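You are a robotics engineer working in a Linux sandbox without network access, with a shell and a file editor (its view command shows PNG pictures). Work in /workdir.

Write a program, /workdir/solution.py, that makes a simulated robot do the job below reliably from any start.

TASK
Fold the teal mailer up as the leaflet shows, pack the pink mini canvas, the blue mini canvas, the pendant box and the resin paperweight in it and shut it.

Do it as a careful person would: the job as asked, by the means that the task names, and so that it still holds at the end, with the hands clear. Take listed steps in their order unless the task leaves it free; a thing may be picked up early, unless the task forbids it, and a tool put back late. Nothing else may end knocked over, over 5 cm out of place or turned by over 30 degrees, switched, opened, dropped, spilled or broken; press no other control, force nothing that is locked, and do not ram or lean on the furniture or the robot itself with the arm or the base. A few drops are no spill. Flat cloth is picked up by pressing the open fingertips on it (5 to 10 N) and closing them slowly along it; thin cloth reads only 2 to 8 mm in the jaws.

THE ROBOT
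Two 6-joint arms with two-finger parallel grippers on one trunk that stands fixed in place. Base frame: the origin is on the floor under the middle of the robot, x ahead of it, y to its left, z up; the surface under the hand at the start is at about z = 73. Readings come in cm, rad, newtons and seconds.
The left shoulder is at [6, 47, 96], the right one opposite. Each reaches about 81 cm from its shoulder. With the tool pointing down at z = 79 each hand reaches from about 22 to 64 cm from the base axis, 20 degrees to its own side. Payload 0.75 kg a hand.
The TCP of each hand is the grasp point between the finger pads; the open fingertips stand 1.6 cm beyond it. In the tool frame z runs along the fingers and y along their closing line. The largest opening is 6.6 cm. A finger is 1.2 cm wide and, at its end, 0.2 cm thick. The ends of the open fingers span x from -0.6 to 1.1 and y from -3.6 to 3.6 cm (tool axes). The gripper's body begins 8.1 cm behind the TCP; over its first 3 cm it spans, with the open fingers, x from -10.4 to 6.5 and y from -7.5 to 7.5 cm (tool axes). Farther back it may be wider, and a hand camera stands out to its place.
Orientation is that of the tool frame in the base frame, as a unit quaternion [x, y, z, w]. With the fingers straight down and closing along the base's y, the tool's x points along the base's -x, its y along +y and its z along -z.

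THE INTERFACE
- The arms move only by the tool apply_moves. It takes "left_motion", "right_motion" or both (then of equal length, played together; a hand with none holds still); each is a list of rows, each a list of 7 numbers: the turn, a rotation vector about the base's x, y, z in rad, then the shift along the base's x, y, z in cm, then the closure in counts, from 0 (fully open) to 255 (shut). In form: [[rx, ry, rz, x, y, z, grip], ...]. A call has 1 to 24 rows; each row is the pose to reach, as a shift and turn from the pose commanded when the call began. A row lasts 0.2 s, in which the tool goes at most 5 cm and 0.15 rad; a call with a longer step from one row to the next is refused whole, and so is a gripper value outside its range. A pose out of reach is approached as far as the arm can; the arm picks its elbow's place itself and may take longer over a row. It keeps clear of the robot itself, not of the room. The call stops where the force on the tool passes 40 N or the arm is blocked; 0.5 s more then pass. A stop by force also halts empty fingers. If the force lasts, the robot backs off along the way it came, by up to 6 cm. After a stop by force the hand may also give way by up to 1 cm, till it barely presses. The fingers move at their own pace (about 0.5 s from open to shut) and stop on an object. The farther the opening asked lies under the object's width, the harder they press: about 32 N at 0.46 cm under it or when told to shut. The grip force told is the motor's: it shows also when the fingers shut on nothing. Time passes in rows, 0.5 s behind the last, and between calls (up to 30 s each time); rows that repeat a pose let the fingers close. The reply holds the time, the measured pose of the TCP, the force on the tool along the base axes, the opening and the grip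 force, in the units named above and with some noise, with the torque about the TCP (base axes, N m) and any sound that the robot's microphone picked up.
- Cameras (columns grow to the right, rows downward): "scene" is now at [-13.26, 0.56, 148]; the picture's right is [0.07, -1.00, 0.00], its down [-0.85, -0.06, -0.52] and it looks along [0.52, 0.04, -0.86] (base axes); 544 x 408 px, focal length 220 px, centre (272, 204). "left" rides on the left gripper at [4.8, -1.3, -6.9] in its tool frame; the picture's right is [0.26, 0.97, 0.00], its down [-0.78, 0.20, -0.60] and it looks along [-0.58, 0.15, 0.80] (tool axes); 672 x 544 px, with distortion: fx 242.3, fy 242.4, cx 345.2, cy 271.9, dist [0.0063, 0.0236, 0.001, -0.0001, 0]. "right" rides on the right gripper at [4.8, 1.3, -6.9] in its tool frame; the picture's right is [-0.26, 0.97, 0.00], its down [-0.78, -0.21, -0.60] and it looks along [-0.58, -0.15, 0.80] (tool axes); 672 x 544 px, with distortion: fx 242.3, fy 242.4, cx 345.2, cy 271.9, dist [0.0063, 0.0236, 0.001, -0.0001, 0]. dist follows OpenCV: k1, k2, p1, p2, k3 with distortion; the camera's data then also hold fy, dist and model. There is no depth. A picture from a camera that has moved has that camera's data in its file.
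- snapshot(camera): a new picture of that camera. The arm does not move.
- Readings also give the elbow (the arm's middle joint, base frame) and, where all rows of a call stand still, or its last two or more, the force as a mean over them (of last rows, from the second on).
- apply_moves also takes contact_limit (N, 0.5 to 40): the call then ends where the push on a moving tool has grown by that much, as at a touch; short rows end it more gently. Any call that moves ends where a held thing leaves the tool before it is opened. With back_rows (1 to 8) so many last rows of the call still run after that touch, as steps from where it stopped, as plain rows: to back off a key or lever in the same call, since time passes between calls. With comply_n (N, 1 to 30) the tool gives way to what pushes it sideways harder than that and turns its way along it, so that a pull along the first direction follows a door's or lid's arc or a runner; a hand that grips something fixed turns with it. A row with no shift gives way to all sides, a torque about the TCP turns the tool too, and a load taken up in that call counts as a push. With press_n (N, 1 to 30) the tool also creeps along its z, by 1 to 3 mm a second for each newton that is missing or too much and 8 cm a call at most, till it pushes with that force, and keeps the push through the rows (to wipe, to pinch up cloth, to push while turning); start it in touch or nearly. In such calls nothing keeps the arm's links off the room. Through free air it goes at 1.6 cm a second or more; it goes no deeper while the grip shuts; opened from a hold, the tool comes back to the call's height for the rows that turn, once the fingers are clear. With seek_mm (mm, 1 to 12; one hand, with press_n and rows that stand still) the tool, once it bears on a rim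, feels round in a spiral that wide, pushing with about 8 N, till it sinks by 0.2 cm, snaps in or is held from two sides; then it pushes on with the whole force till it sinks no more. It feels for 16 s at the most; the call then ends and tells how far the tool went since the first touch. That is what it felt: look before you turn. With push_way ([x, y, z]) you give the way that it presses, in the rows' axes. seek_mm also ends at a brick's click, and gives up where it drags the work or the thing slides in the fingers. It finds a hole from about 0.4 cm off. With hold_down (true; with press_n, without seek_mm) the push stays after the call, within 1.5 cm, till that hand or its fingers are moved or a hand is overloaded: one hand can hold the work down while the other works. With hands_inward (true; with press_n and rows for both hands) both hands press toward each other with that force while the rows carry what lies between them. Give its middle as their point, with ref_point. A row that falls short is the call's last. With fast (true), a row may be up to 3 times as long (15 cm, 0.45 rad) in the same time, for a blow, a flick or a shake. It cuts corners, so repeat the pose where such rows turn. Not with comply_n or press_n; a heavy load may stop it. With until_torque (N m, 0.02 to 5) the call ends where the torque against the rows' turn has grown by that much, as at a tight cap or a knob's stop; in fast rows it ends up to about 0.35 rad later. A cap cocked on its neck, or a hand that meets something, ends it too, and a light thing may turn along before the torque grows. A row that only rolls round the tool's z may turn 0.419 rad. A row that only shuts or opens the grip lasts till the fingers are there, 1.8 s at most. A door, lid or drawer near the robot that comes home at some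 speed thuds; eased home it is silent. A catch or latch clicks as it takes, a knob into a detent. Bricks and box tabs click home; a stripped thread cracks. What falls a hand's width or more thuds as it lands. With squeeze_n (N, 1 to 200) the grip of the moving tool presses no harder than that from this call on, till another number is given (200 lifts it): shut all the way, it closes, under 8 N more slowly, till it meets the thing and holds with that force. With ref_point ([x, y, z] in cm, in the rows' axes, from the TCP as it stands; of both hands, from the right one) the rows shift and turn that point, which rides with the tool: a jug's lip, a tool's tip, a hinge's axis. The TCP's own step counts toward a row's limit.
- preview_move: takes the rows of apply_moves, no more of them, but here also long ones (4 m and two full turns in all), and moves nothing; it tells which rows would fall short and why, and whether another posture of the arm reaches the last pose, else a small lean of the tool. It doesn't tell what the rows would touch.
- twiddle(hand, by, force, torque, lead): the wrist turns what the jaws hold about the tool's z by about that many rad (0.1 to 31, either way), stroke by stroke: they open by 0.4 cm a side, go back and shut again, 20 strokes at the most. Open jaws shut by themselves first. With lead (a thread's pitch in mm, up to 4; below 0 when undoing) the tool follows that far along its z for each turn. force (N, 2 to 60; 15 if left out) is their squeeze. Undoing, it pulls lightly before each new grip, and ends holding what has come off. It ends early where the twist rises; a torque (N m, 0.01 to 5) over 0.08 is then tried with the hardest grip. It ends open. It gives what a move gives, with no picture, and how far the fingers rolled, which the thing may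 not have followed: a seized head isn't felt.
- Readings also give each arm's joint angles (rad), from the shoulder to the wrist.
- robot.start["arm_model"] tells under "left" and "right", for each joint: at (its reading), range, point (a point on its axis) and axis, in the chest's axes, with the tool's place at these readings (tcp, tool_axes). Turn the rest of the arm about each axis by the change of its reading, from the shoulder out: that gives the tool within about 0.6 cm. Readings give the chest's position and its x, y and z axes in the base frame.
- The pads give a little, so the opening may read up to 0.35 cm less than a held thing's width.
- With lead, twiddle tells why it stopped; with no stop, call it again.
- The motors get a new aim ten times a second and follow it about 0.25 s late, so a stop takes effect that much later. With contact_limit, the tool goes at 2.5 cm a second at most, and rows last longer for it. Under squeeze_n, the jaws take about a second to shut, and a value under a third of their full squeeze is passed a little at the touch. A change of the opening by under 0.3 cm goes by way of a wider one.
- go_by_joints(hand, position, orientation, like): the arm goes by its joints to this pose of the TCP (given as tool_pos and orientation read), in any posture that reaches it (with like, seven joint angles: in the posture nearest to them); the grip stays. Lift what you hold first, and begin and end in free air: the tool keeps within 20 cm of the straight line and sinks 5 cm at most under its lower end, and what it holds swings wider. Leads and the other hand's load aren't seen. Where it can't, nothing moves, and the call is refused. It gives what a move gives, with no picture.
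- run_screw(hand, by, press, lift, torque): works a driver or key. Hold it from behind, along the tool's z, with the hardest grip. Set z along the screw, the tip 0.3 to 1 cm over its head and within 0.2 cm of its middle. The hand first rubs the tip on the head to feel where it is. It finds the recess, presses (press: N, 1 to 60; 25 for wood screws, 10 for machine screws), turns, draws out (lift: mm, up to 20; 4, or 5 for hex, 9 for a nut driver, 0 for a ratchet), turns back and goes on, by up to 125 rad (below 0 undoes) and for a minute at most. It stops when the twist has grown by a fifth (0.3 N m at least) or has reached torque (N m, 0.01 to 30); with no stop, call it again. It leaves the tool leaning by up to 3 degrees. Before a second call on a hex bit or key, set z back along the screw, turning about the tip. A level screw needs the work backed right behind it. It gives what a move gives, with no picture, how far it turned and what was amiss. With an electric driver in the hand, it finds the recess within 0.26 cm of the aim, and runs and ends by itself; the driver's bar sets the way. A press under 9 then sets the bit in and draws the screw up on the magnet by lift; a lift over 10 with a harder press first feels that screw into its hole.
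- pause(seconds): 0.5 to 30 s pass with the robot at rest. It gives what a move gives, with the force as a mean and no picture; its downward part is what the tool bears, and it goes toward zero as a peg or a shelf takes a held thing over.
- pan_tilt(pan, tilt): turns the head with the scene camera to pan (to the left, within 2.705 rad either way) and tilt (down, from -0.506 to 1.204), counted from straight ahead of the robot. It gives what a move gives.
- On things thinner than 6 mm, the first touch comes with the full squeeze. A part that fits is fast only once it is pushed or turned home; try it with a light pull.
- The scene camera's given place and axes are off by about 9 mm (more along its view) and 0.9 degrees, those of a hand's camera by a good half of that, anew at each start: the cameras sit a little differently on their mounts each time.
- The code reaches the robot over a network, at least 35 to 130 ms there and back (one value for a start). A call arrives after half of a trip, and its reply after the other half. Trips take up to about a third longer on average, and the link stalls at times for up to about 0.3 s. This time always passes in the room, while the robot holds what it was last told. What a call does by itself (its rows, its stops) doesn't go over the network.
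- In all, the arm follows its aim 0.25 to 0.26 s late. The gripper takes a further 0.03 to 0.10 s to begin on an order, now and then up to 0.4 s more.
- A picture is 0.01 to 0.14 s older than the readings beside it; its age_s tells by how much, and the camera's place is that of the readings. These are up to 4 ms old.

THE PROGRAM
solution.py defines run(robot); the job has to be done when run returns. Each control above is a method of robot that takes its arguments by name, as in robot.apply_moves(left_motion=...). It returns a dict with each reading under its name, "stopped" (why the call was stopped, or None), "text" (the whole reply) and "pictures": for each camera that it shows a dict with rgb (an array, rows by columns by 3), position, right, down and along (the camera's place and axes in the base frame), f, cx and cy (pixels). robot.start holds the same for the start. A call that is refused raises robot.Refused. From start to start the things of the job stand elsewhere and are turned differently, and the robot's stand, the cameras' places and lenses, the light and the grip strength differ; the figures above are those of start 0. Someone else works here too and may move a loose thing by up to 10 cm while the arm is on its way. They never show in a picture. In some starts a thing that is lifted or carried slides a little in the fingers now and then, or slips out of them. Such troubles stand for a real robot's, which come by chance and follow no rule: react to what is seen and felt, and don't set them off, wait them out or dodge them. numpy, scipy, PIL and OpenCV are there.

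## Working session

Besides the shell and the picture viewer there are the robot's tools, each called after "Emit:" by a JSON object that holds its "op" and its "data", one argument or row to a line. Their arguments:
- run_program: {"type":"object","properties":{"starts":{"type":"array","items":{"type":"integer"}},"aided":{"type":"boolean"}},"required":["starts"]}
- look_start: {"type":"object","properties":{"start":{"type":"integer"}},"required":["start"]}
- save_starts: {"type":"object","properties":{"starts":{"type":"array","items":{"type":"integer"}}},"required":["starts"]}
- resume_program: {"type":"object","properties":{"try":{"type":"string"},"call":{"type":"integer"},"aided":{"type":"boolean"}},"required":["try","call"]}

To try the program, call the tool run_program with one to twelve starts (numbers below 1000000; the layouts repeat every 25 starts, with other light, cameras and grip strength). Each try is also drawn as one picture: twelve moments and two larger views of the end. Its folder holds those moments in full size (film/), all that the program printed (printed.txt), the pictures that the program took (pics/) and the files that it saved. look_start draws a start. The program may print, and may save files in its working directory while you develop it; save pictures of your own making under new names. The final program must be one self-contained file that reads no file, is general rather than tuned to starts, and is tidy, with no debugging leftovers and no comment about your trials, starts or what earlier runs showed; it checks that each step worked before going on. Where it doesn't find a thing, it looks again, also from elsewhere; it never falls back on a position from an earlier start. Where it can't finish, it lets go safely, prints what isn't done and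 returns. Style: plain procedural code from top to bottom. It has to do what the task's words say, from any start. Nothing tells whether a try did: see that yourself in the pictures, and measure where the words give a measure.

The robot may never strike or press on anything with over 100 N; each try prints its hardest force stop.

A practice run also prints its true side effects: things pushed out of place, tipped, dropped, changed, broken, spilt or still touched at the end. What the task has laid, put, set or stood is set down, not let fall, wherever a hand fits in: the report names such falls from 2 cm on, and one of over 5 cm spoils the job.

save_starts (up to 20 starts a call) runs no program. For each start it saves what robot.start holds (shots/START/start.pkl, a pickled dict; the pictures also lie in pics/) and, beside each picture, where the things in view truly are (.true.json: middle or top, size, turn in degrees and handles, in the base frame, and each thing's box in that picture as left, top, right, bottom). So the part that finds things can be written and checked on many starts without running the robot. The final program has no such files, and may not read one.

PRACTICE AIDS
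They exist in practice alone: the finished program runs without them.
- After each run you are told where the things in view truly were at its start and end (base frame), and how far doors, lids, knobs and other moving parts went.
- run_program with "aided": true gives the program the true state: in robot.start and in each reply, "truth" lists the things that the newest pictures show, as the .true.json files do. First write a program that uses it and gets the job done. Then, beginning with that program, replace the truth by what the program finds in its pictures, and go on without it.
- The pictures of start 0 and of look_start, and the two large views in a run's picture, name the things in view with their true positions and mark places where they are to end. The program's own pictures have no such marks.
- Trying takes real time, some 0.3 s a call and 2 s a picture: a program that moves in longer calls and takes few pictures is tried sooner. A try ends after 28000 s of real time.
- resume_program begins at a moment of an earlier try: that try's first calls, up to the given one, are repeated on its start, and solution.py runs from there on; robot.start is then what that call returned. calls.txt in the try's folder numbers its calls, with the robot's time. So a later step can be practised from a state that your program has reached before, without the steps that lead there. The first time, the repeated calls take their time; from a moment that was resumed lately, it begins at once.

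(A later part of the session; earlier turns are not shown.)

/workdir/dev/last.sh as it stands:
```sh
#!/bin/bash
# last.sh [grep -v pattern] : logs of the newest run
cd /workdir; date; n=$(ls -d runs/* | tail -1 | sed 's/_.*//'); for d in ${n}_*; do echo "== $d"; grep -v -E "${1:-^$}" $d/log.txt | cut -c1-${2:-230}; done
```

Emit:
{"op": "resume_program", "data": {
  "try": "076_start14",
  "call": 512,
  "aided": true
}}

```text
start 14: the program ran to its end; ended at 864 s after 68 calls; force stops 0; side effects: none; picture: runs/077_start14/film.png
truly, at the start (base frame, cm): teal mailer middle [38.6, 31.0, 73.1], turned -27.0 degrees; pink mini canvas middle [28.1, -7.0, 74.9], turned -15.0 degrees; teal mailer inside top [38.8, 31.3, 73.3], turned -27.0 degrees; blue mini canvas middle [36.0, -9.1, 74.9], turned -22.0 degrees; pendant box middle [31.6, 3.4, 75.0], turned -25.0 degrees; resin paperweight middle [39.5, 1.3, 75.0], turned -19.0 degrees; order board middle [33.8, -2.6, 73.5], turned -19.0 degrees; teal mailer left outer wall middle [27.3, 36.8, 73.1], turned to -0.0 degrees (shut 90.0, open 0.0); teal mailer back wall middle [42.6, 38.8, 73.1], turned to -0.0 degrees (shut 90.0, open 0.0); teal mailer front wall middle [34.6, 23.2, 73.1], turned to 0.0 degrees (shut 90.0, open 0.0); teal mailer left wall top middle [24.4, 38.3, 73.1], turned to -0.0 degrees (shut 90.0, open 0.0); teal mailer left back ear middle [31.8, 44.2, 73.1], turned to 0.0 degrees (shut 90.0, open 0.0); teal mailer left front ear middle [23.9, 28.8, 73.1], turned to -0.0 degrees (shut 90.0, open 0.0); teal mailer left inner wall middle [21.6, 39.7, 73.1], turned to 0.0 degrees (shut 90.0, open 0.0); teal mailer right outer wall middle [50.0, 25.2, 73.1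], turned to -0.0 degrees (shut 90.0, open 0.0); teal mailer lid middle [46.6, 46.5, 73.1], turned to -0.0 degrees (shut 90.0, open 0.0)
truly, at the end (base frame, cm): teal mailer middle [46.4, 26.7, 73.1], turned 89.0 degrees; blue mini canvas middle [28.9, 16.0, 74.3], turned -31.0 degrees; pendant box middle [31.6, 3.4, 75.0], turned -25.0 degrees; resin paperweight middle [39.5, 1.3, 75.0], turned -19.0 degrees; teal mailer left lid wing middle [39.4, 16.0, 84.8], turned to 1.5 degrees (shut 90.0, open 0.0); teal mailer right lid wing middle [40.1, 37.6, 84.8], turned to 6.6 degrees (shut 90.0, open 0.0); teal mailer lid middle [39.6, 26.8, 84.7], turned to 1.4 degrees (shut 90.0, open 0.0); teal mailer tuck flap middle [39.1, 26.8, 92.9], turned to 0.1 degrees (shut 90.0, open 0.0); teal mailer left wall top middle [46.2, 17.2, 79.0], turned to 81.7 degrees (shut 90.0, open 0.0); teal mailer back wall middle [40.3, 26.8, 76.1], turned to 84.8 degrees (shut 90.0, open 0.0); teal mailer left inner wall middle [46.2, 17.5, 76.2], turned to 97.5 degrees (shut 90.0, open 0.0); teal mailer right back ear middle [43.1, 36.3, 76.1], turned to 89.5 degrees (shut 90.0, open 0.0); teal mailer right wall top middle [46.6, 36.2, 79.0], turned to 83.2 degrees (shut 90.0, open 0.0); teal mailer right outer wall middle [46.6, 36.5, 76.1], turned to 89.5 degrees (shut 90.0, open 0.0); teal mailer left front ear middle [49.7, 17.1, 76.1], turned to 89.5 degrees (shut 90.0, open 0.0); teal mailer right inner wall middle [46.6, 35.8, 76.2], turned to 96.1 degrees (shut 90.0, open 0.0)
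truly, parts that move: teal mailer left outer wall turns from 90 (shut) to 0 (open) degrees: -0 at the start, -0 to 89.5 on the way, 89.5 at the end; teal mailer back wall turns from 90 (shut) to 0 (open) degrees: -0 at the start, -0 to 84.9 on the way, 84.8 at the end; teal mailer front wall turns from 90 (shut) to 0 (open) degrees: 0 at the start, 0 to 86.7 on the way, 86.6 at the end; teal mailer left wall top turns from 90 (shut) to 0 (open) degrees: -0 at the start, -0 to 81.7 on the way, 81.7 at the end; teal mailer left back ear turns from 90 (shut) to 0 (open) degrees: 0 at the start, 0 to 89.5 on the way, 89.5 at the end; teal mailer left front ear turns from 90 (shut) to 0 (open) degrees: -0 at the start, -0 to 89.5 on the way, 89.5 at the end; teal mailer left inner wall turns from 90 (shut) to 0 (open) degrees: 0 at the start, 0 to 97.6 on the way, 97.5 at the end; teal mailer right outer wall turns from 90 (shut) to 0 (open) degrees: -0 at the start, -0 to 89.5 on the way, 89.5 at the end
```

```bash
/workdir/dev/last.sh '^$' 220
```

```text
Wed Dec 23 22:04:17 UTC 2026
== runs/077_start14
516 look0 l ok 129/194 err [ 0.19 -0.33] -0.8 front=86(87) tw[ 2.5 -1.3 -0. ] sh[-0.  -0.  -0.1] 0.2s
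520 taken l [-2.3 -6.1  3.1] F[-11.   6.  13.] w0.2 | [45.3, 35.9, 73.2] y-64 t1 back=85 bearL=90 fearL=90 front=87 innerL=98 innerR=96 outerL=90 outerR=90 topL=82 topR=83
526 look1 l ok 104/182 err [ 0.06 -0.15] -0.4 front=87(87) tw[-2.2  0.4  0. ] sh[0.  0.  0.1] 0.2s
True
528 look2 l ok 80/216 err [-1.36 -0.74] -1.0 lid=1(-1) tw[2.2 0.4 2. ] sh[0.1 0.  0.1] 0.1s
CHECKPOINT closing 528 t 801.8
  joints 530 right [  57.   20.    0.   89. -103.  -31.  -97.] -> [  57.   21.    0.   90. -102.  -31.  -97.] t 802.8 805.9
534 look3 r ok 172/266 err [-1.36 -0.73] -1.0 lid=1 back=85 tw[-0.9  2.9 -0.8] sh[ 0.4 -1.7  0.1] 0.2s
539 held F[-2.  0.  5.] R[ -8. -14.  10.] w6.60/0.20 | [40.5, 26.1, 73.1] y91 t0 back=84.8 lid=1.6 tuck=0.1 wingL=-0.9 wingR=-0.1
540 look4 l ok 103/190 err [-1.71 -0.79] -1.3 lid=1(2) tw[1.  0.4 1.2] sh[ 0.  -0.   0.1] 0.1s
CHECKPOINT lidheld 540 t 813.0
546 wing R 45 F[-10.   1.   5.] R[ -4. -10.   8.] w2.34/0.23 | [41.2, 25.6, 73.2] y87 t0 lid=2.3 tuck=0.1 wingL=-0.9 wingR=17.7
549 wing R 90 F[ 5.  7. -7.] R[ -3. -11.   8.] w4.82/0.30 | [42.4, 24.7, 73.2] y83 t0 back=84.8 lid=1.8 tuck=0.1 wingL=2.5 wingR=17.5
552 wing R 130 F[ 6.  7. -8.] R[-2. -9.  8.] w3.76/0.30 | [42.4, 24.8, 73.2] y83 t0 back=84.8 lid=2.1 tuck=0.1 wingL=2.1 wingR=17.5
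555 squeezed F[-9.  1.  6.] R[-2. -8.  7.] w1.68/0.30 | [42.5, 24.8, 73.2] y83 t0 back=84.8 lid=1.2 tuck=0.1 wingL=1.9 wingR=9.0
CHECKPOINT wingR 555 t 823.2
559 released F[-5.  1.  4.] R[ 8. 12. -7.] w0.00/3.99 | [42.4, 24.9, 73.1] y84 t0 back=84.8 lid=1.0 tuck=0.1 wingL=1.5 wingR=6.4
564 wing L 45 F[-4.  1.  4.] R[ -8. -13.   5.] w0.00/2.31 | [44.3, 26.3, 73.1] y91 t0 back=84.8 lid=1.6 tuck=0.1 wingL=1.6 wingR=6.4
567 wing L 90 F[-3.  1.  3.] R[ -7. -15.   4.] w0.00/4.52 | [45.1, 26.8, 73.1] y94 t0 back=84.8 lid=1.5 tuck=0.1 wingL=1.5 wingR=6.4
570 wing L 130 F[-2. -0.  3.] R[ -8. -16.   6.] w0.00/3.83 | [45.1, 26.9, 73.1] y95 t0 back=84.8 lid=1.4 tuck=0.1 wingL=1.5 wingR=6.4
573 squeezed F[-2.  1.  4.] R[ -6. -10.   4.] w0.00/1.62 | [45.1, 26.9, 73.1] y95 t0 back=84.8 lid=1.4 tuck=0.1 wingL=1.5 wingR=6.4
576 waited F[-1. -0.  2.] R[-2. -4.  3.] w0.00/0.00 | [45.1, 26.9, 73.1] y95 t0 back=84.8 lid=1.4 tuck=0.1 wingL=1.5 wingR=6.4
CHECKPOINT wings 576 t 859.9
580 left R F[-7. -6.  4.] R[-2. -3.  3.] w5.97/0.00 | [46.4, 26.7, 73.1] y89 t0 back=84.8 lid=1.4 tuck=0.1 wingL=1.5 wingR=6.6
CHECKPOINT wingsleft 580 t 863.4
```

```bash
cd /workdir; wc -l dev/p_*.py dev/dbg.py; ls runs/077_start14 runs/077_start14/pics | head -80
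```

```text
   73 dev/p_arm.py
   63 dev/p_finger.py
   32 dev/p_head.py
   82 dev/p_item.py
   81 dev/p_item2.py
  135 dev/p_look.py
  241 dev/p_model.py
  134 dev/p_move.py
  311 dev/p_ops.py
  181 dev/p_pack.py
   62 dev/p_see.py
   42 dev/p_shut.py
   82 dev/p_side.py
   75 dev/dbg.py
 1594 total
runs/077_start14:
calls.txt
cp_closing.pkl
cp_lidheld.pkl
cp_wingR.pkl
cp_wings.pkl
cp_wingsleft.pkl
film
film.png
log.txt
look000.pkl
look001.pkl
look002.pkl
look003.pkl
look004.pkl
pics
printed.txt
solution.py

runs/077_start14/pics:
567_left.json
567_left.png
571_left.json
571_left.png
582_left.json
582_left.png
584_left.json
584_left.png
590_right.json
590_right.png
594_scene.json
594_scene.png
595_left.json
595_left.png
596_left.json
596_left.png
601_scene.json
601_scene.png
602_left.json
602_left.png
604_scene.json
604_scene.png
605_left.json
605_left.png
607_scene.json
607_scene.png
608_left.json
608_left.png
610_scene.json
610_scene.png
611_left.json
611_left.png
614_scene.json
614_scene.png
615_left.json
615_left.png
619_scene.json
619_scene.png
620_left.json
620_left.png
622_scene.json
622_scene.png
623_left.json
623_left.png
625_scene.json
625_scene.png
626_left.json
626_left.png
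628_scene.json
628_scene.png
629_left.json
629_left.png
631_scene.json
631_scene.png
632_left.json
632_left.png
635_scene.json
635_scene.png
636_left.json
636_left.png
```

View /workdir/runs/077_start14/film.png

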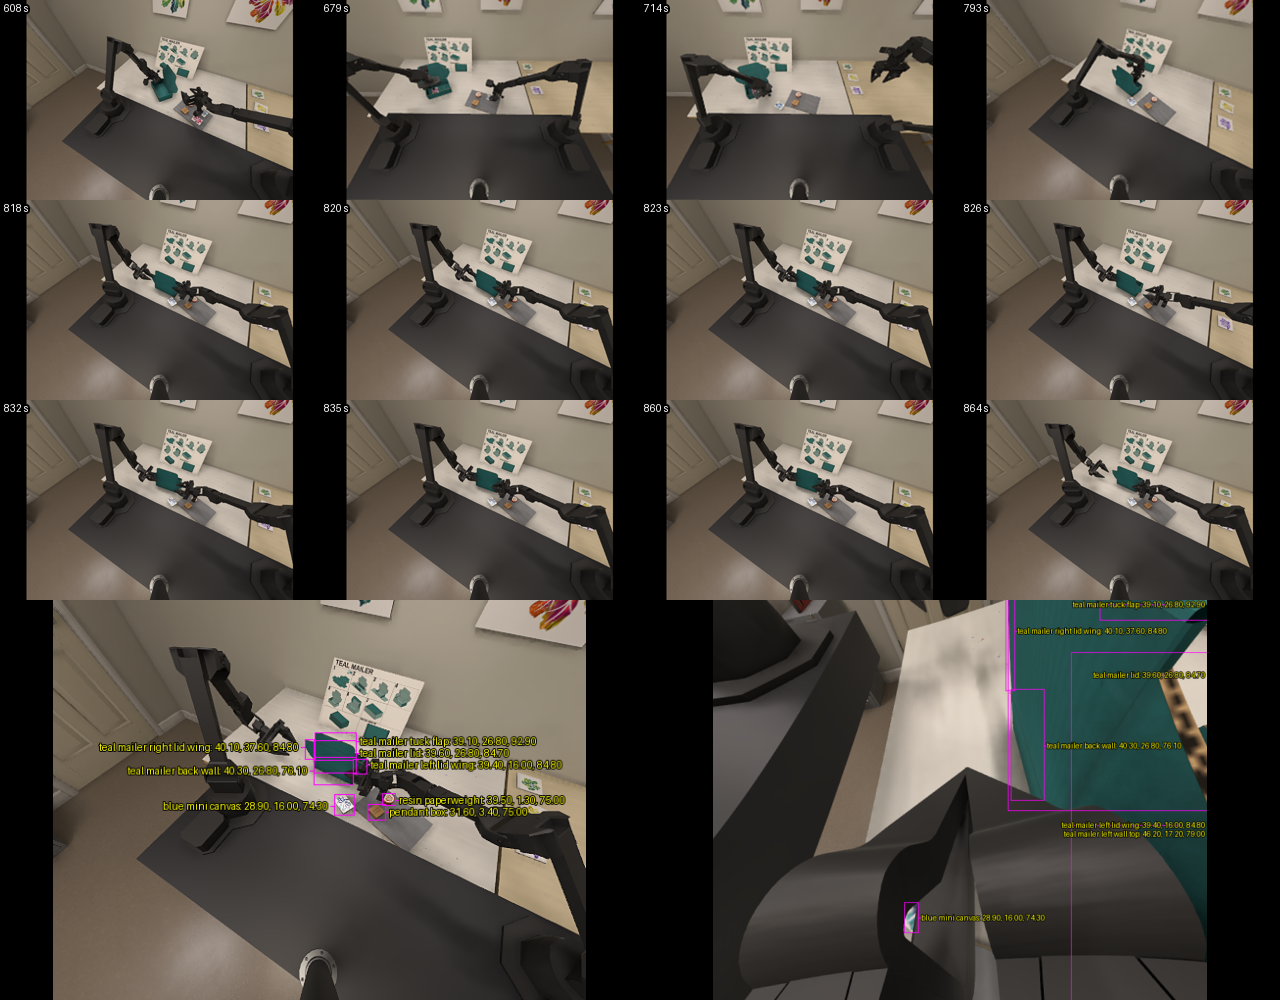

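```bash
cd /workdir/dev; cat p_head.py p_model.py p_see.py p_finger.py
```

```text
import cv2
import numpy as np
from scipy.spatial.transform import Rotation as Rot

HANDS = ('left', 'right')
UP = np.array([0.0, 0.0, 1.0])
S = {}


def unit(v):
    return np.array(v, float) / np.linalg.norm(v)


def turn_about(axis, degrees):
    return cv2.Rodrigues(unit(axis) * np.radians(degrees))[0]


def frame(along, closing):
    """A tool orientation with the fingers along one direction, closing as nearly as can be along another."""
    z = unit(along)
    y = unit(closing - z * (np.array(closing) @ z))
    return np.c_[np.cross(y, z), y, z]


def flat_pose(x, y, yaw):
    return pose(turn_about(UP, yaw), [x, y, TABLE])


def yaw_of(T):
    return np.degrees(np.arctan2(T[1, 0], T[0, 0]))


# ---------------------------------------------------------------- the mailer's shape
# Mailer frame: origin under the middle of the floor panel, x along the long side, y toward the lid.
CARD = 0.28
TABLE = 73.0


def mirrored(half):
    return half + [(-x, y) for x, y in reversed(half)]


def make_panels():
    """name -> (parent, point on the crease, axis of the fold, outline in the flat blank)"""
    panels = {
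        'floor': (None, None, None, mirrored([(9.82, -5.9), (9.82, 5.9)])),
        'front': ('floor', (0, -5.9), (-1, 0), mirrored([(0.4, -10.62), (0.9, -11.05), (1.08, -11.62), (9.5, -11.62), (9.5, -5.9)])),
        'back': ('floor', (0, 5.9), (1, 0), mirrored([(9.5, 5.9), (9.5, 11.7)])),
        'lid': ('back', (0, 11.7), (1, 0), mirrored([(8.67, 11.7), (8.67, 23.15)])),
        'tuck': ('lid', (0, 23.15), (1, 0), mirrored([(8.2, 23.15), (8.2, 26.1), (7.95, 27.05), (7.25, 27.85), (6.1, 28.25)])),
    }
    ear = [(9.5, 6.15), (14.5, 6.15), (14.88, 6.53), (14.88, 9.8), (12.45, 11.18), (9.5, 11.4)]
    for s, side in ((-1, 'L'), (1, 'R')):
        for name, parent, x0, outline in (
                ('fear', 'front', 9.5, [(x, -y) for x, y in ear]),
                ('bear', 'back', 9.5, ear),
                ('outer', 'floor', 9.82, [(9.82, -5.9), (15.64, -5.9), (15.64, 5.9), (9.82, 5.9)]),
                ('top', 'outer' + side, 15.64, [(15.64, -5.58), (16.32, -5.58), (16.32, 5.58), (15.64, 5.58)]),
                ('inner', 'top' + side, 16.32, [(16.32, -5.55), (21.75, -5.35), (21.75, 5.35), (16.32, 5.55)]),
                ('wing', 'lid', 8.67, [(8.67, 11.85), (9.8, 12.12), (11.0, 12.9), (12.2, 14.35), (13.55, 16.8), (13.55, 20.7), (8.67, 22.42)])):
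            panels[name + side] = (parent, (s * x0, 0), (0, -s), [(s * x, y) for x, y in outline])
    return panels


PANELS = make_panels()
NAMES = list(PANELS)
SLOTS = [[(sx * x, sy * y) for x, y in ((8.89, 1.86), (9.35, 1.86), (9.35, 4.29), (8.89, 4.29))] for sx in (-1, 1) for sy in (-1, 1)]


def make_chart():
    """A raster of the flat blank (20 cells a cm) that holds each panel's number, and points along all panel edges."""
    chart = np.full((900, 960), -1, np.int8)
    rim = []
    for k, name in enumerate(NAMES):
        for hole, outline in enumerate([PANELS[name][3]] + (SLOTS if name == 'floor' else [])):
            poly = np.array(outline, float)
            cv2.fillPoly(chart, [np.round((poly + (24, 14)) * 320).astype(np.int32)], -1 if hole else k, shift=4)
            ahead = np.roll(poly, -1, 0)
            turn = np.sign(np.sum(poly[:, 0] * ahead[:, 1] - poly[:, 1] * ahead[:, 0])) * (-1 if hole else 1)
            for a, b in zip(poly, ahead):
                length = np.linalg.norm(b - a)
                along = (b - a) / length
                count = int(length / 0.4)
                rim += [(k, *(a + (b - a) * (i + 0.5) / count), *along, turn) for i in range(count)]
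    return chart, np.array(rim)


CHART, RIM = make_chart()


def fold(angles):
    """Each panel's turn and shift in the mailer frame, for crease angles in degrees."""
    turns, shifts = {'floor': np.eye(3)}, {'floor': np.array([0, 0, CARD / 2])}
    for name in NAMES[1:]:
        parent, point, axis, _ = PANELS[name]
        turn = cv2.Rodrigues(np.array([*axis, 0.0]) * np.radians(angles.get(name, 0.0)))[0]
        point = np.array([*point, 0.0])
        turns[name] = turns[parent] @ turn
        shifts[name] = shifts[parent] + turns[parent] @ (point - turn @ point)
    return np.array([turns[n] for n in NAMES]), np.array([shifts[n] for n in NAMES])


def on_panel(angles, name, x, y, up=0.0):
    """Where the blank's point (x, y) lies in the mailer frame."""
    turns, shifts = fold(angles)
    k = NAMES.index(name)
    return turns[k] @ [x, y, up] + shifts[k]


def surface(angles):
    """Points all over the mailer, in its own frame."""
    turns, shifts = fold(angles)
    row, col = np.mgrid[8:900:32, 12:960:32].reshape(2, -1)
    k = CHART[row, col]
    flat = np.c_[col / 20 - 24, row / 20 - 14, 0 * row][k >= 0]
    return np.einsum('ijk,ik->ij', turns[k[k >= 0]], flat) + shifts[k[k >= 0]]


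def cast(shape, eye, rays):
    """The panel that each ray meets first (-1 for none)."""
    first, nearest = np.full(len(rays), -1), np.full(len(rays), np.inf)
    for k, (turn, shift) in enumerate(zip(*shape)):
        o, d = (eye - shift) @ turn, rays @ turn
        t = (np.sign(o[2]) * CARD / 2 - o[2]) / np.where(np.abs(d[:, 2]) < 1e-9, 1e-9, d[:, 2])
        col = np.clip((o[0] + t * d[:, 0] + 24) * 20 + 0.5, 0, 959).astype(int)
        row = np.clip((o[1] + t * d[:, 1] + 14) * 20 + 0.5, 0, 899).astype(int)
        hit = (CHART[row, col] == k) & (t > 0) & (t < nearest)
        first[hit], nearest[hit] = k, t[hit]
    return first


# ---------------------------------------------------------------- cameras
# A pose is a 4 x 4 matrix; a camera's columns are the picture's right, its down, its view and its place.
def pose(turn, place):
    T = np.eye(4)
    T[:3, :3], T[:3, 3] = turn, place
    return T


def nudge(v):
    return pose(cv2.Rodrigues(np.array(v[:3], float))[0], v[3:6])


def camera_of(pic):
    u, _, vt = np.linalg.svd(np.array([pic['right'], pic['down'], pic['along']], float).T)
    return pose(u @ vt, pic['position'])


def distort(pic, x, y):
    k1, k2, p1, p2, k3 = pic.get('dist', (0, 0, 0, 0, 0))
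    r = np.minimum(x * x + y * y, 6.0)
    g = 1 + r * (k1 + r * (k2 + r * k3))
    return x * g + 2 * p1 * x * y + p2 * (r + 2 * x * x), y * g + p1 * (r + 2 * y * y) + 2 * p2 * x * y


def project(pic, cam, points):
    c = (np.asarray(points, float) - cam[:3, 3]) @ cam[:3, :3]
    z = np.maximum(c[..., 2], 1e-2)
    x, y = distort(pic, c[..., 0] / z, c[..., 1] / z)
    return np.stack([pic['f'] * x + pic['cx'], pic.get('fy', pic['f']) * y + pic['cy']], -1)


def rays_of(pic, cam, pixels):
    x0, y0 = (pixels[:, 0] - pic['cx']) / pic['f'], (pixels[:, 1] - pic['cy']) / pic.get('fy', pic['f'])
    x0, y0 = np.clip(x0, -2.2, 2.2), np.clip(y0, -2.2, 2.2)
    x, y = x0, y0
    for _ in range(12):
        xd, yd = distort(pic, x, y)
        x, y = x + 0.55 * (x0 - xd), y + 0.55 * (y0 - yd)
    return np.c_[x, y, np.ones_like(x)] @ cam[:3, :3].T


def sample(image, pixels):
    pixels = np.clip(pixels, -1e4, 1e4).astype(np.float32)
    return cv2.remap(image, pixels[..., 0], pixels[..., 1], cv2.INTER_LINEAR, borderMode=cv2.BORDER_REPLICATE)


def in_picture(pic, pixels, margin):
    h, w = pic['rgb'].shape[:2]
    return (pixels[..., 0] > margin) & (pixels[..., 0] < w - 1 - margin) & (pixels[..., 1] > margin) & (pixels[..., 1] < h - 1 - margin)


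def channels(pic):
    """Adds to a picture how teal and how bright each pixel is, with the table's colour taken as white."""
    if 'teal' not in pic:
        rgb = cv2.GaussianBlur(pic['rgb'].astype(np.float32), (0, 0), 0.7)
        flat = rgb[::4, ::4].reshape(-1, 3)
        pale = flat[flat.min(1) > 0.6 * flat.max(1)]
        pale = pale[pale.sum(1) >= np.percentile(pale.sum(1), 75)] if len(pale) > 50 else flat
        pic['white'] = rgb / np.maximum(np.median(pale, 0), 60).astype(np.float32)
        pic['teal'] = (pic['white'][..., 1] + pic['white'][..., 2]) / 2 - pic['white'][..., 0]
        pic['light'] = pic['white'].mean(2)
        pic['is_teal'] = (pic['teal'] > 0.05) & (pic['teal'] > 0.35 * pic['light'])
    return pic


# ---------------------------------------------------------------- fitting the mailer to a picture
def rim_points(shape, eye, rim):
    """Points on the panels' edges, on the face that the eye sees, and the edges' directions."""
    k = rim[:, 0].astype(int)
    turns, shifts = shape[0][k], shape[1][k]
    face = np.sign(np.einsum('ij,ij->i', eye - shifts, turns[:, :, 2]))
    points = np.einsum('ijk,ik->ij', turns, np.c_[rim[:, 1:3], face * CARD / 2]) + shifts
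    return points, np.einsum('ijk,ik->ij', turns[:, :, :2], rim[:, 3:5]), face


def outline_in(pic, cam, angles):
    """The edge points that lie on the mailer's outline in this picture, with their pixels and outward normals."""
    shape = fold(angles)
    points, along, face = rim_points(shape, cam[:3, 3], RIM)
    uv = project(pic, cam, points)
    step = project(pic, cam, points + 0.05 * along) - uv
    scale = np.linalg.norm(step, axis=1) + 1e-9
    normal = np.c_[-step[:, 1], step[:, 0]] / scale[:, None] * (face * RIM[:, 5])[:, None]
    keep = in_picture(pic, uv, 6) & ((points - cam[:3, 3]) @ cam[:3, 2] > 1) & (scale > 0.03)
    for off, want in ((-1.5, RIM[:, 0]), (2.0, -1), (4.0, -1)):
        keep &= cast(shape, cam[:3, 3], rays_of(pic, cam, uv + off * normal)) == want
    return RIM[keep], uv[keep], normal[keep]


def find_edges(pic, uv, normal, reach):
    """Along each normal, the nearest step from teal to something pale. Gives its offset and whether there is one."""
    offs = np.arange(-reach - 7, reach + 8.0)
    line = uv[:, None] + offs[None, :, None] * normal[:, None]
    teal, light = sample(pic['teal'], line), sample(pic['light'], line)
    inside = sample(pic['is_teal'].astype(np.float32), line) > 0.5
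    drop = np.zeros_like(teal)
    drop[:, 1:-1] = teal[:, :-2] - teal[:, 2:]
    mid = np.arange(7, len(offs) - 7)
    pale = np.max([light[:, mid + i] - np.maximum(teal[:, mid + i], 0) for i in (2, 4, 7)], 0)
    good = ((drop[:, mid] >= drop[:, mid - 1]) & (drop[:, mid] > drop[:, mid + 1]) & (drop[:, mid] > 0.2 * teal[:, mid - 3])
            & inside[:, mid - 3] & (teal[:, mid + 3] < 0.45 * teal[:, mid - 3]) & (pale > 0.33) & in_picture(pic, line[:, mid], 3))
    best = mid[np.argmin(np.where(good, np.abs(offs[mid]), 1e3), 1)]
    rows = np.arange(len(uv))
    a, b, c = (drop[rows, best + i] for i in (-1, 0, 1))
    return offs[best] + np.clip(0.5 * (a - c) / np.minimum(a - 2 * b + c, -1e-6), -0.5, 0.5), good.any(1)


def fit_view(pic, view, slack, angles, loose, reaches, start=None):
    """Moves the camera and the loose creases till the outline matches the picture.
    view: offsets -> the camera in the mailer frame; slack: the doubts of these offsets; loose: crease -> doubt in degrees.
    Gives the offsets, the angles and how many outline points matched, of how many."""
    channels(pic)
    free, n = list(loose), len(slack)
    doubt = np.r_[slack, [loose[name] for name in free]]

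    def state(v):
        w = v * doubt
        return view(w[:n]), {**angles, **{name: angles.get(name, 0.0) + d for name, d in zip(free, w[n:])}}

    v, matched, total = np.zeros(len(doubt)), 0, 0
    if start is not None:
        v[:n] = start / doubt[:n]
    for reach in reaches:
        rim, uv, normal = outline_in(pic, *state(v))
        total = len(rim)
        off, found = find_edges(pic, uv, normal, reach) if total >= 8 else (None, [])
        if np.sum(found) < 8:
            return np.zeros(n), angles, 0, total
        rim, goal, normal = rim[found], (uv + off[:, None] * normal)[found], normal[found]

        def miss(u):
            c, a = state(u)
            return np.sum((project(pic, c, rim_points(fold(a), c[:3, 3], rim)[0]) - goal) * normal, 1)

        for _ in range(3):
            e = miss(v)
            J = np.array([(miss(v + 1e-3 * d) - e) / 1e-3 for d in np.eye(len(v))]).T
            width = max(0.7, reach / 4)
            w = 0.3 / width ** 2 / (1 + (e / width) ** 2)
            v = v - np.linalg.solve(J.T @ (J * w[:, None]) + np.eye(len(v)), J.T @ (w * e) + v)
        matched = int(np.sum(np.abs(miss(v)) < 1.3))
    return (v * doubt)[:n], state(v)[1], matched, total


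# ---------------------------------------------------------------- finding the mailer
def silhouette_miss(pic, cam, angles):
    """How many of a grid of pixels gainsay this shape of the mailer."""
    if 'grid' not in channels(pic):
        h, w = pic['teal'].shape
        step = 2 if w < 600 else 6
        v, u = np.mgrid[2:h:step, 2:w:step].reshape(2, -1)
        pale = (pic['light'] > 0.4) & ~pic['is_teal']
        pic['grid'] = rays_of(pic, np.eye(4), np.c_[u, v].astype(float)), pic['is_teal'][v, u], pale[v, u]
    rays, teal, pale = pic['grid']
    hit = cast(fold(angles), cam[:3, 3], rays @ cam[:3, :3].T) >= 0
    return int(np.sum(hit & pale) + np.sum(~hit & teal))


def search_mailer(pic, angles, xs, ys, yaws):
    """The poses on a grid at which the mailer covers most teal in a picture of the scene camera, best first."""
    cam, points = camera_of(channels(pic)), surface(angles)
    score = cv2.GaussianBlur(pic['is_teal'] - 1.0 * ((pic['light'] > 0.4) & ~pic['is_teal']), (0, 0), 1.2).astype(np.float32)
    places = np.array([(x, y, TABLE) for x in xs for y in ys])
    found = []
    for yaw in yaws:
        total = sample(score, project(pic, cam, places[:, None] + points @ turn_about(UP, yaw).T)).mean(1)
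        found.append((total.max(), flat_pose(*places[total.argmax(), :2], yaw)))
    return [T for _, T in sorted(found, key=lambda f: -f[0])]


def level(T):
    return flat_pose(T[0, 3], T[1, 3], yaw_of(T))


def mailer_in_scene(pic, angles, near=None):
    """The mailer's pose in a picture of the scene camera, or None."""
    if near is None:
        grid = np.arange(20, 64, 1.5), np.arange(-14, 60, 1.5), np.arange(-180, 180, 6)
    else:
        span = np.arange(-15, 15.1, 1.25)
        grid = near[0, 3] + span, near[1, 3] + span, yaw_of(near) + np.arange(-60, 61, 6)
    fits = []
    for T in search_mailer(pic, angles, *grid)[:4]:
        cam = np.linalg.inv(T) @ camera_of(pic)
        w, _, matched, total = fit_view(pic, lambda w: nudge(w) @ cam, [0.004, 0.004, 0.1, 2, 2, 0.6], angles, {}, (6, 4, 3, 3))
        fits.append((matched, total, level(T @ np.linalg.inv(nudge(w)))))
    matched, total, T = max(fits, key=lambda f: f[0])
    return T if matched > 0.3 * total and matched > 40 else None


def fit_hand_view(pic, view, slack, angles, loose, wide):
    """Fits the mailer to a hand camera's picture, and tries other angles for the loose creases."""
    reaches = (40, 28, 18, 12, 8, 5, 3, 3) if wide > 1 else (20, 12, 8, 5, 3, 3)
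    near = {name: min(doubt, 8) for name, doubt in loose.items()}
    best = fit_view(pic, view, slack, angles, near, reaches)
    tried = {**dict.fromkeys(loose, 0.0), **best[1]}
    for name, doubt in loose.items():
        if doubt > 8:
            options = [a for a in angles.get(name, 0.0) + np.arange(-doubt, doubt + 1, 6.0) if a > -6] + [tried[name]]
            tried[name] = min(options, key=lambda a: silhouette_miss(pic, view(best[0]), {**tried, name: a}))
    if any(tried[name] != best[1].get(name) for name in loose):
        other = fit_view(pic, view, slack, tried, near, reaches[-5:], best[0])
        best = min(best, other, key=lambda f: silhouette_miss(pic, view(f[0]), f[1]))
    return best
# ---------------------------------------------------------------- where the hand camera sits on the hand
# Two straight edges of a shut finger in the tool frame (a point at the tip, and the slopes dx/dz and dy/dz) and the tip's own edge.
FINGER = [0.844, 0.195, 1.64, -0.208, -0.416, -0.127, -0.007, 0.35, -0.095]


def finger_edges(opening, shape=FINGER):
    """Short pieces (start, end) along the fingers' outlines, each with a point inside the finger."""
    x1, y1, z1, dx1, dy1, x0, y0, dx0, dy0 = shape
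    pieces = []
    for s in (-1, 1):
        def at(x, y, z):
            return [x, s * (opening / 2 + y), z]
        for d in np.linspace(0.35, 4.0, 16):
            inside = at(0.25, 0.1 * d, z1 - d)
            pieces.append([at(x1 - dx1 * e, y1 - dy1 * e, z1 - e) for e in (d, d + 0.1)] + [inside])
            pieces.append([at(x0 - dx0 * e, y0 - dy0 * e, z1 - e) for e in (d, d + 0.1)] + [inside])
        for f in np.linspace(0.25, 0.7, 8):
            pieces.append([at(x0 + (x1 - x0) * e, 0.0, z1) for e in (f, f + 0.05)] + [at(0.25, 0.2, z1 - 1)])
    return np.array(pieces)


def finger_steps(pic, mount, pieces, reach):
    """Where the dark fingers end along the normals of the pieces: pixels, normals, and whether it is clear there."""
    a, b, inside = project(pic, mount, pieces).transpose(1, 0, 2)
    normal = (b - a)[:, ::-1] * (1, -1) / np.linalg.norm(b - a, axis=1)[:, None]
    normal *= np.sign(np.sum(normal * (a - inside), 1))[:, None]
    offs = np.arange(-reach - 3, reach + 4.0)
    top = sample(channels(pic)['white'].max(2), a[:, None] + offs[None, :, None] * normal[:, None])
    mid = np.arange(3, len(offs) - 3)
    rise = np.zeros_like(top)
    rise[:, 1:-1] = top[:, 2:] - top[:, :-2]
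    good = ((rise[:, mid] >= rise[:, mid - 1]) & (rise[:, mid] > rise[:, mid + 1]) & (top[:, mid - 3] < 0.33)
            & (top[:, mid + 3] > 1.7 * top[:, mid - 3]) & (top[:, mid + 3] > 0.33) & (rise[:, mid] > 0.06))
    best = mid[np.argmin(np.where(good, np.abs(offs[mid]), 1e3), 1)]
    p, q, r = (rise[np.arange(len(a)), best + i] for i in (-1, 0, 1))
    off = offs[best] + np.clip(0.5 * (p - r) / np.minimum(p - 2 * q + r, -1e-6), -0.5, 0.5)
    return a + off[:, None] * normal, normal, good.any(1)


def fit_mount(pic, mount, opening):
    """The camera's true pose in the tool frame, from the open fingers' outlines; and the share of them that matched."""
    pieces = finger_edges(opening)
    doubt = np.array([0.01, 0.01, 0.01, 0.4, 0.4, 0.4])
    v = np.zeros(6)
    for reach in (45, 30, 20, 12, 6, 4, 3):
        goal, normal, found = finger_steps(pic, mount @ nudge(v * doubt), pieces, reach)

        def miss(u):
            return np.sum((project(pic, mount @ nudge(u * doubt), pieces[:, 0]) - goal) * normal, 1)[found]

        for _ in range(4):
            e = miss(v)
            J = np.array([(miss(v + 1e-3 * d) - e) / 1e-3 for d in np.eye(6)]).T
            width = max(0.6, reach / 4)
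            w = 0.5 / width ** 2 / (1 + (e / width) ** 2)
            v = v - np.linalg.solve(J.T @ (J * w[:, None]) + np.eye(6), J.T @ (w * e) + v)
    return mount @ nudge(v * doubt), np.sum(np.abs(miss(v)) < 1.2) / len(pieces)


def nominal_mount(hand):
    s = 1 if hand == 'left' else -1
    along, right = np.array([-0.577, 0.153 * s, 0.802]), np.array([0.256 * s, 0.967, 0.0])
    return camera_of({'right': right, 'down': np.cross(along, right), 'along': along, 'position': [4.8, -1.28 * s, -6.93]})
```

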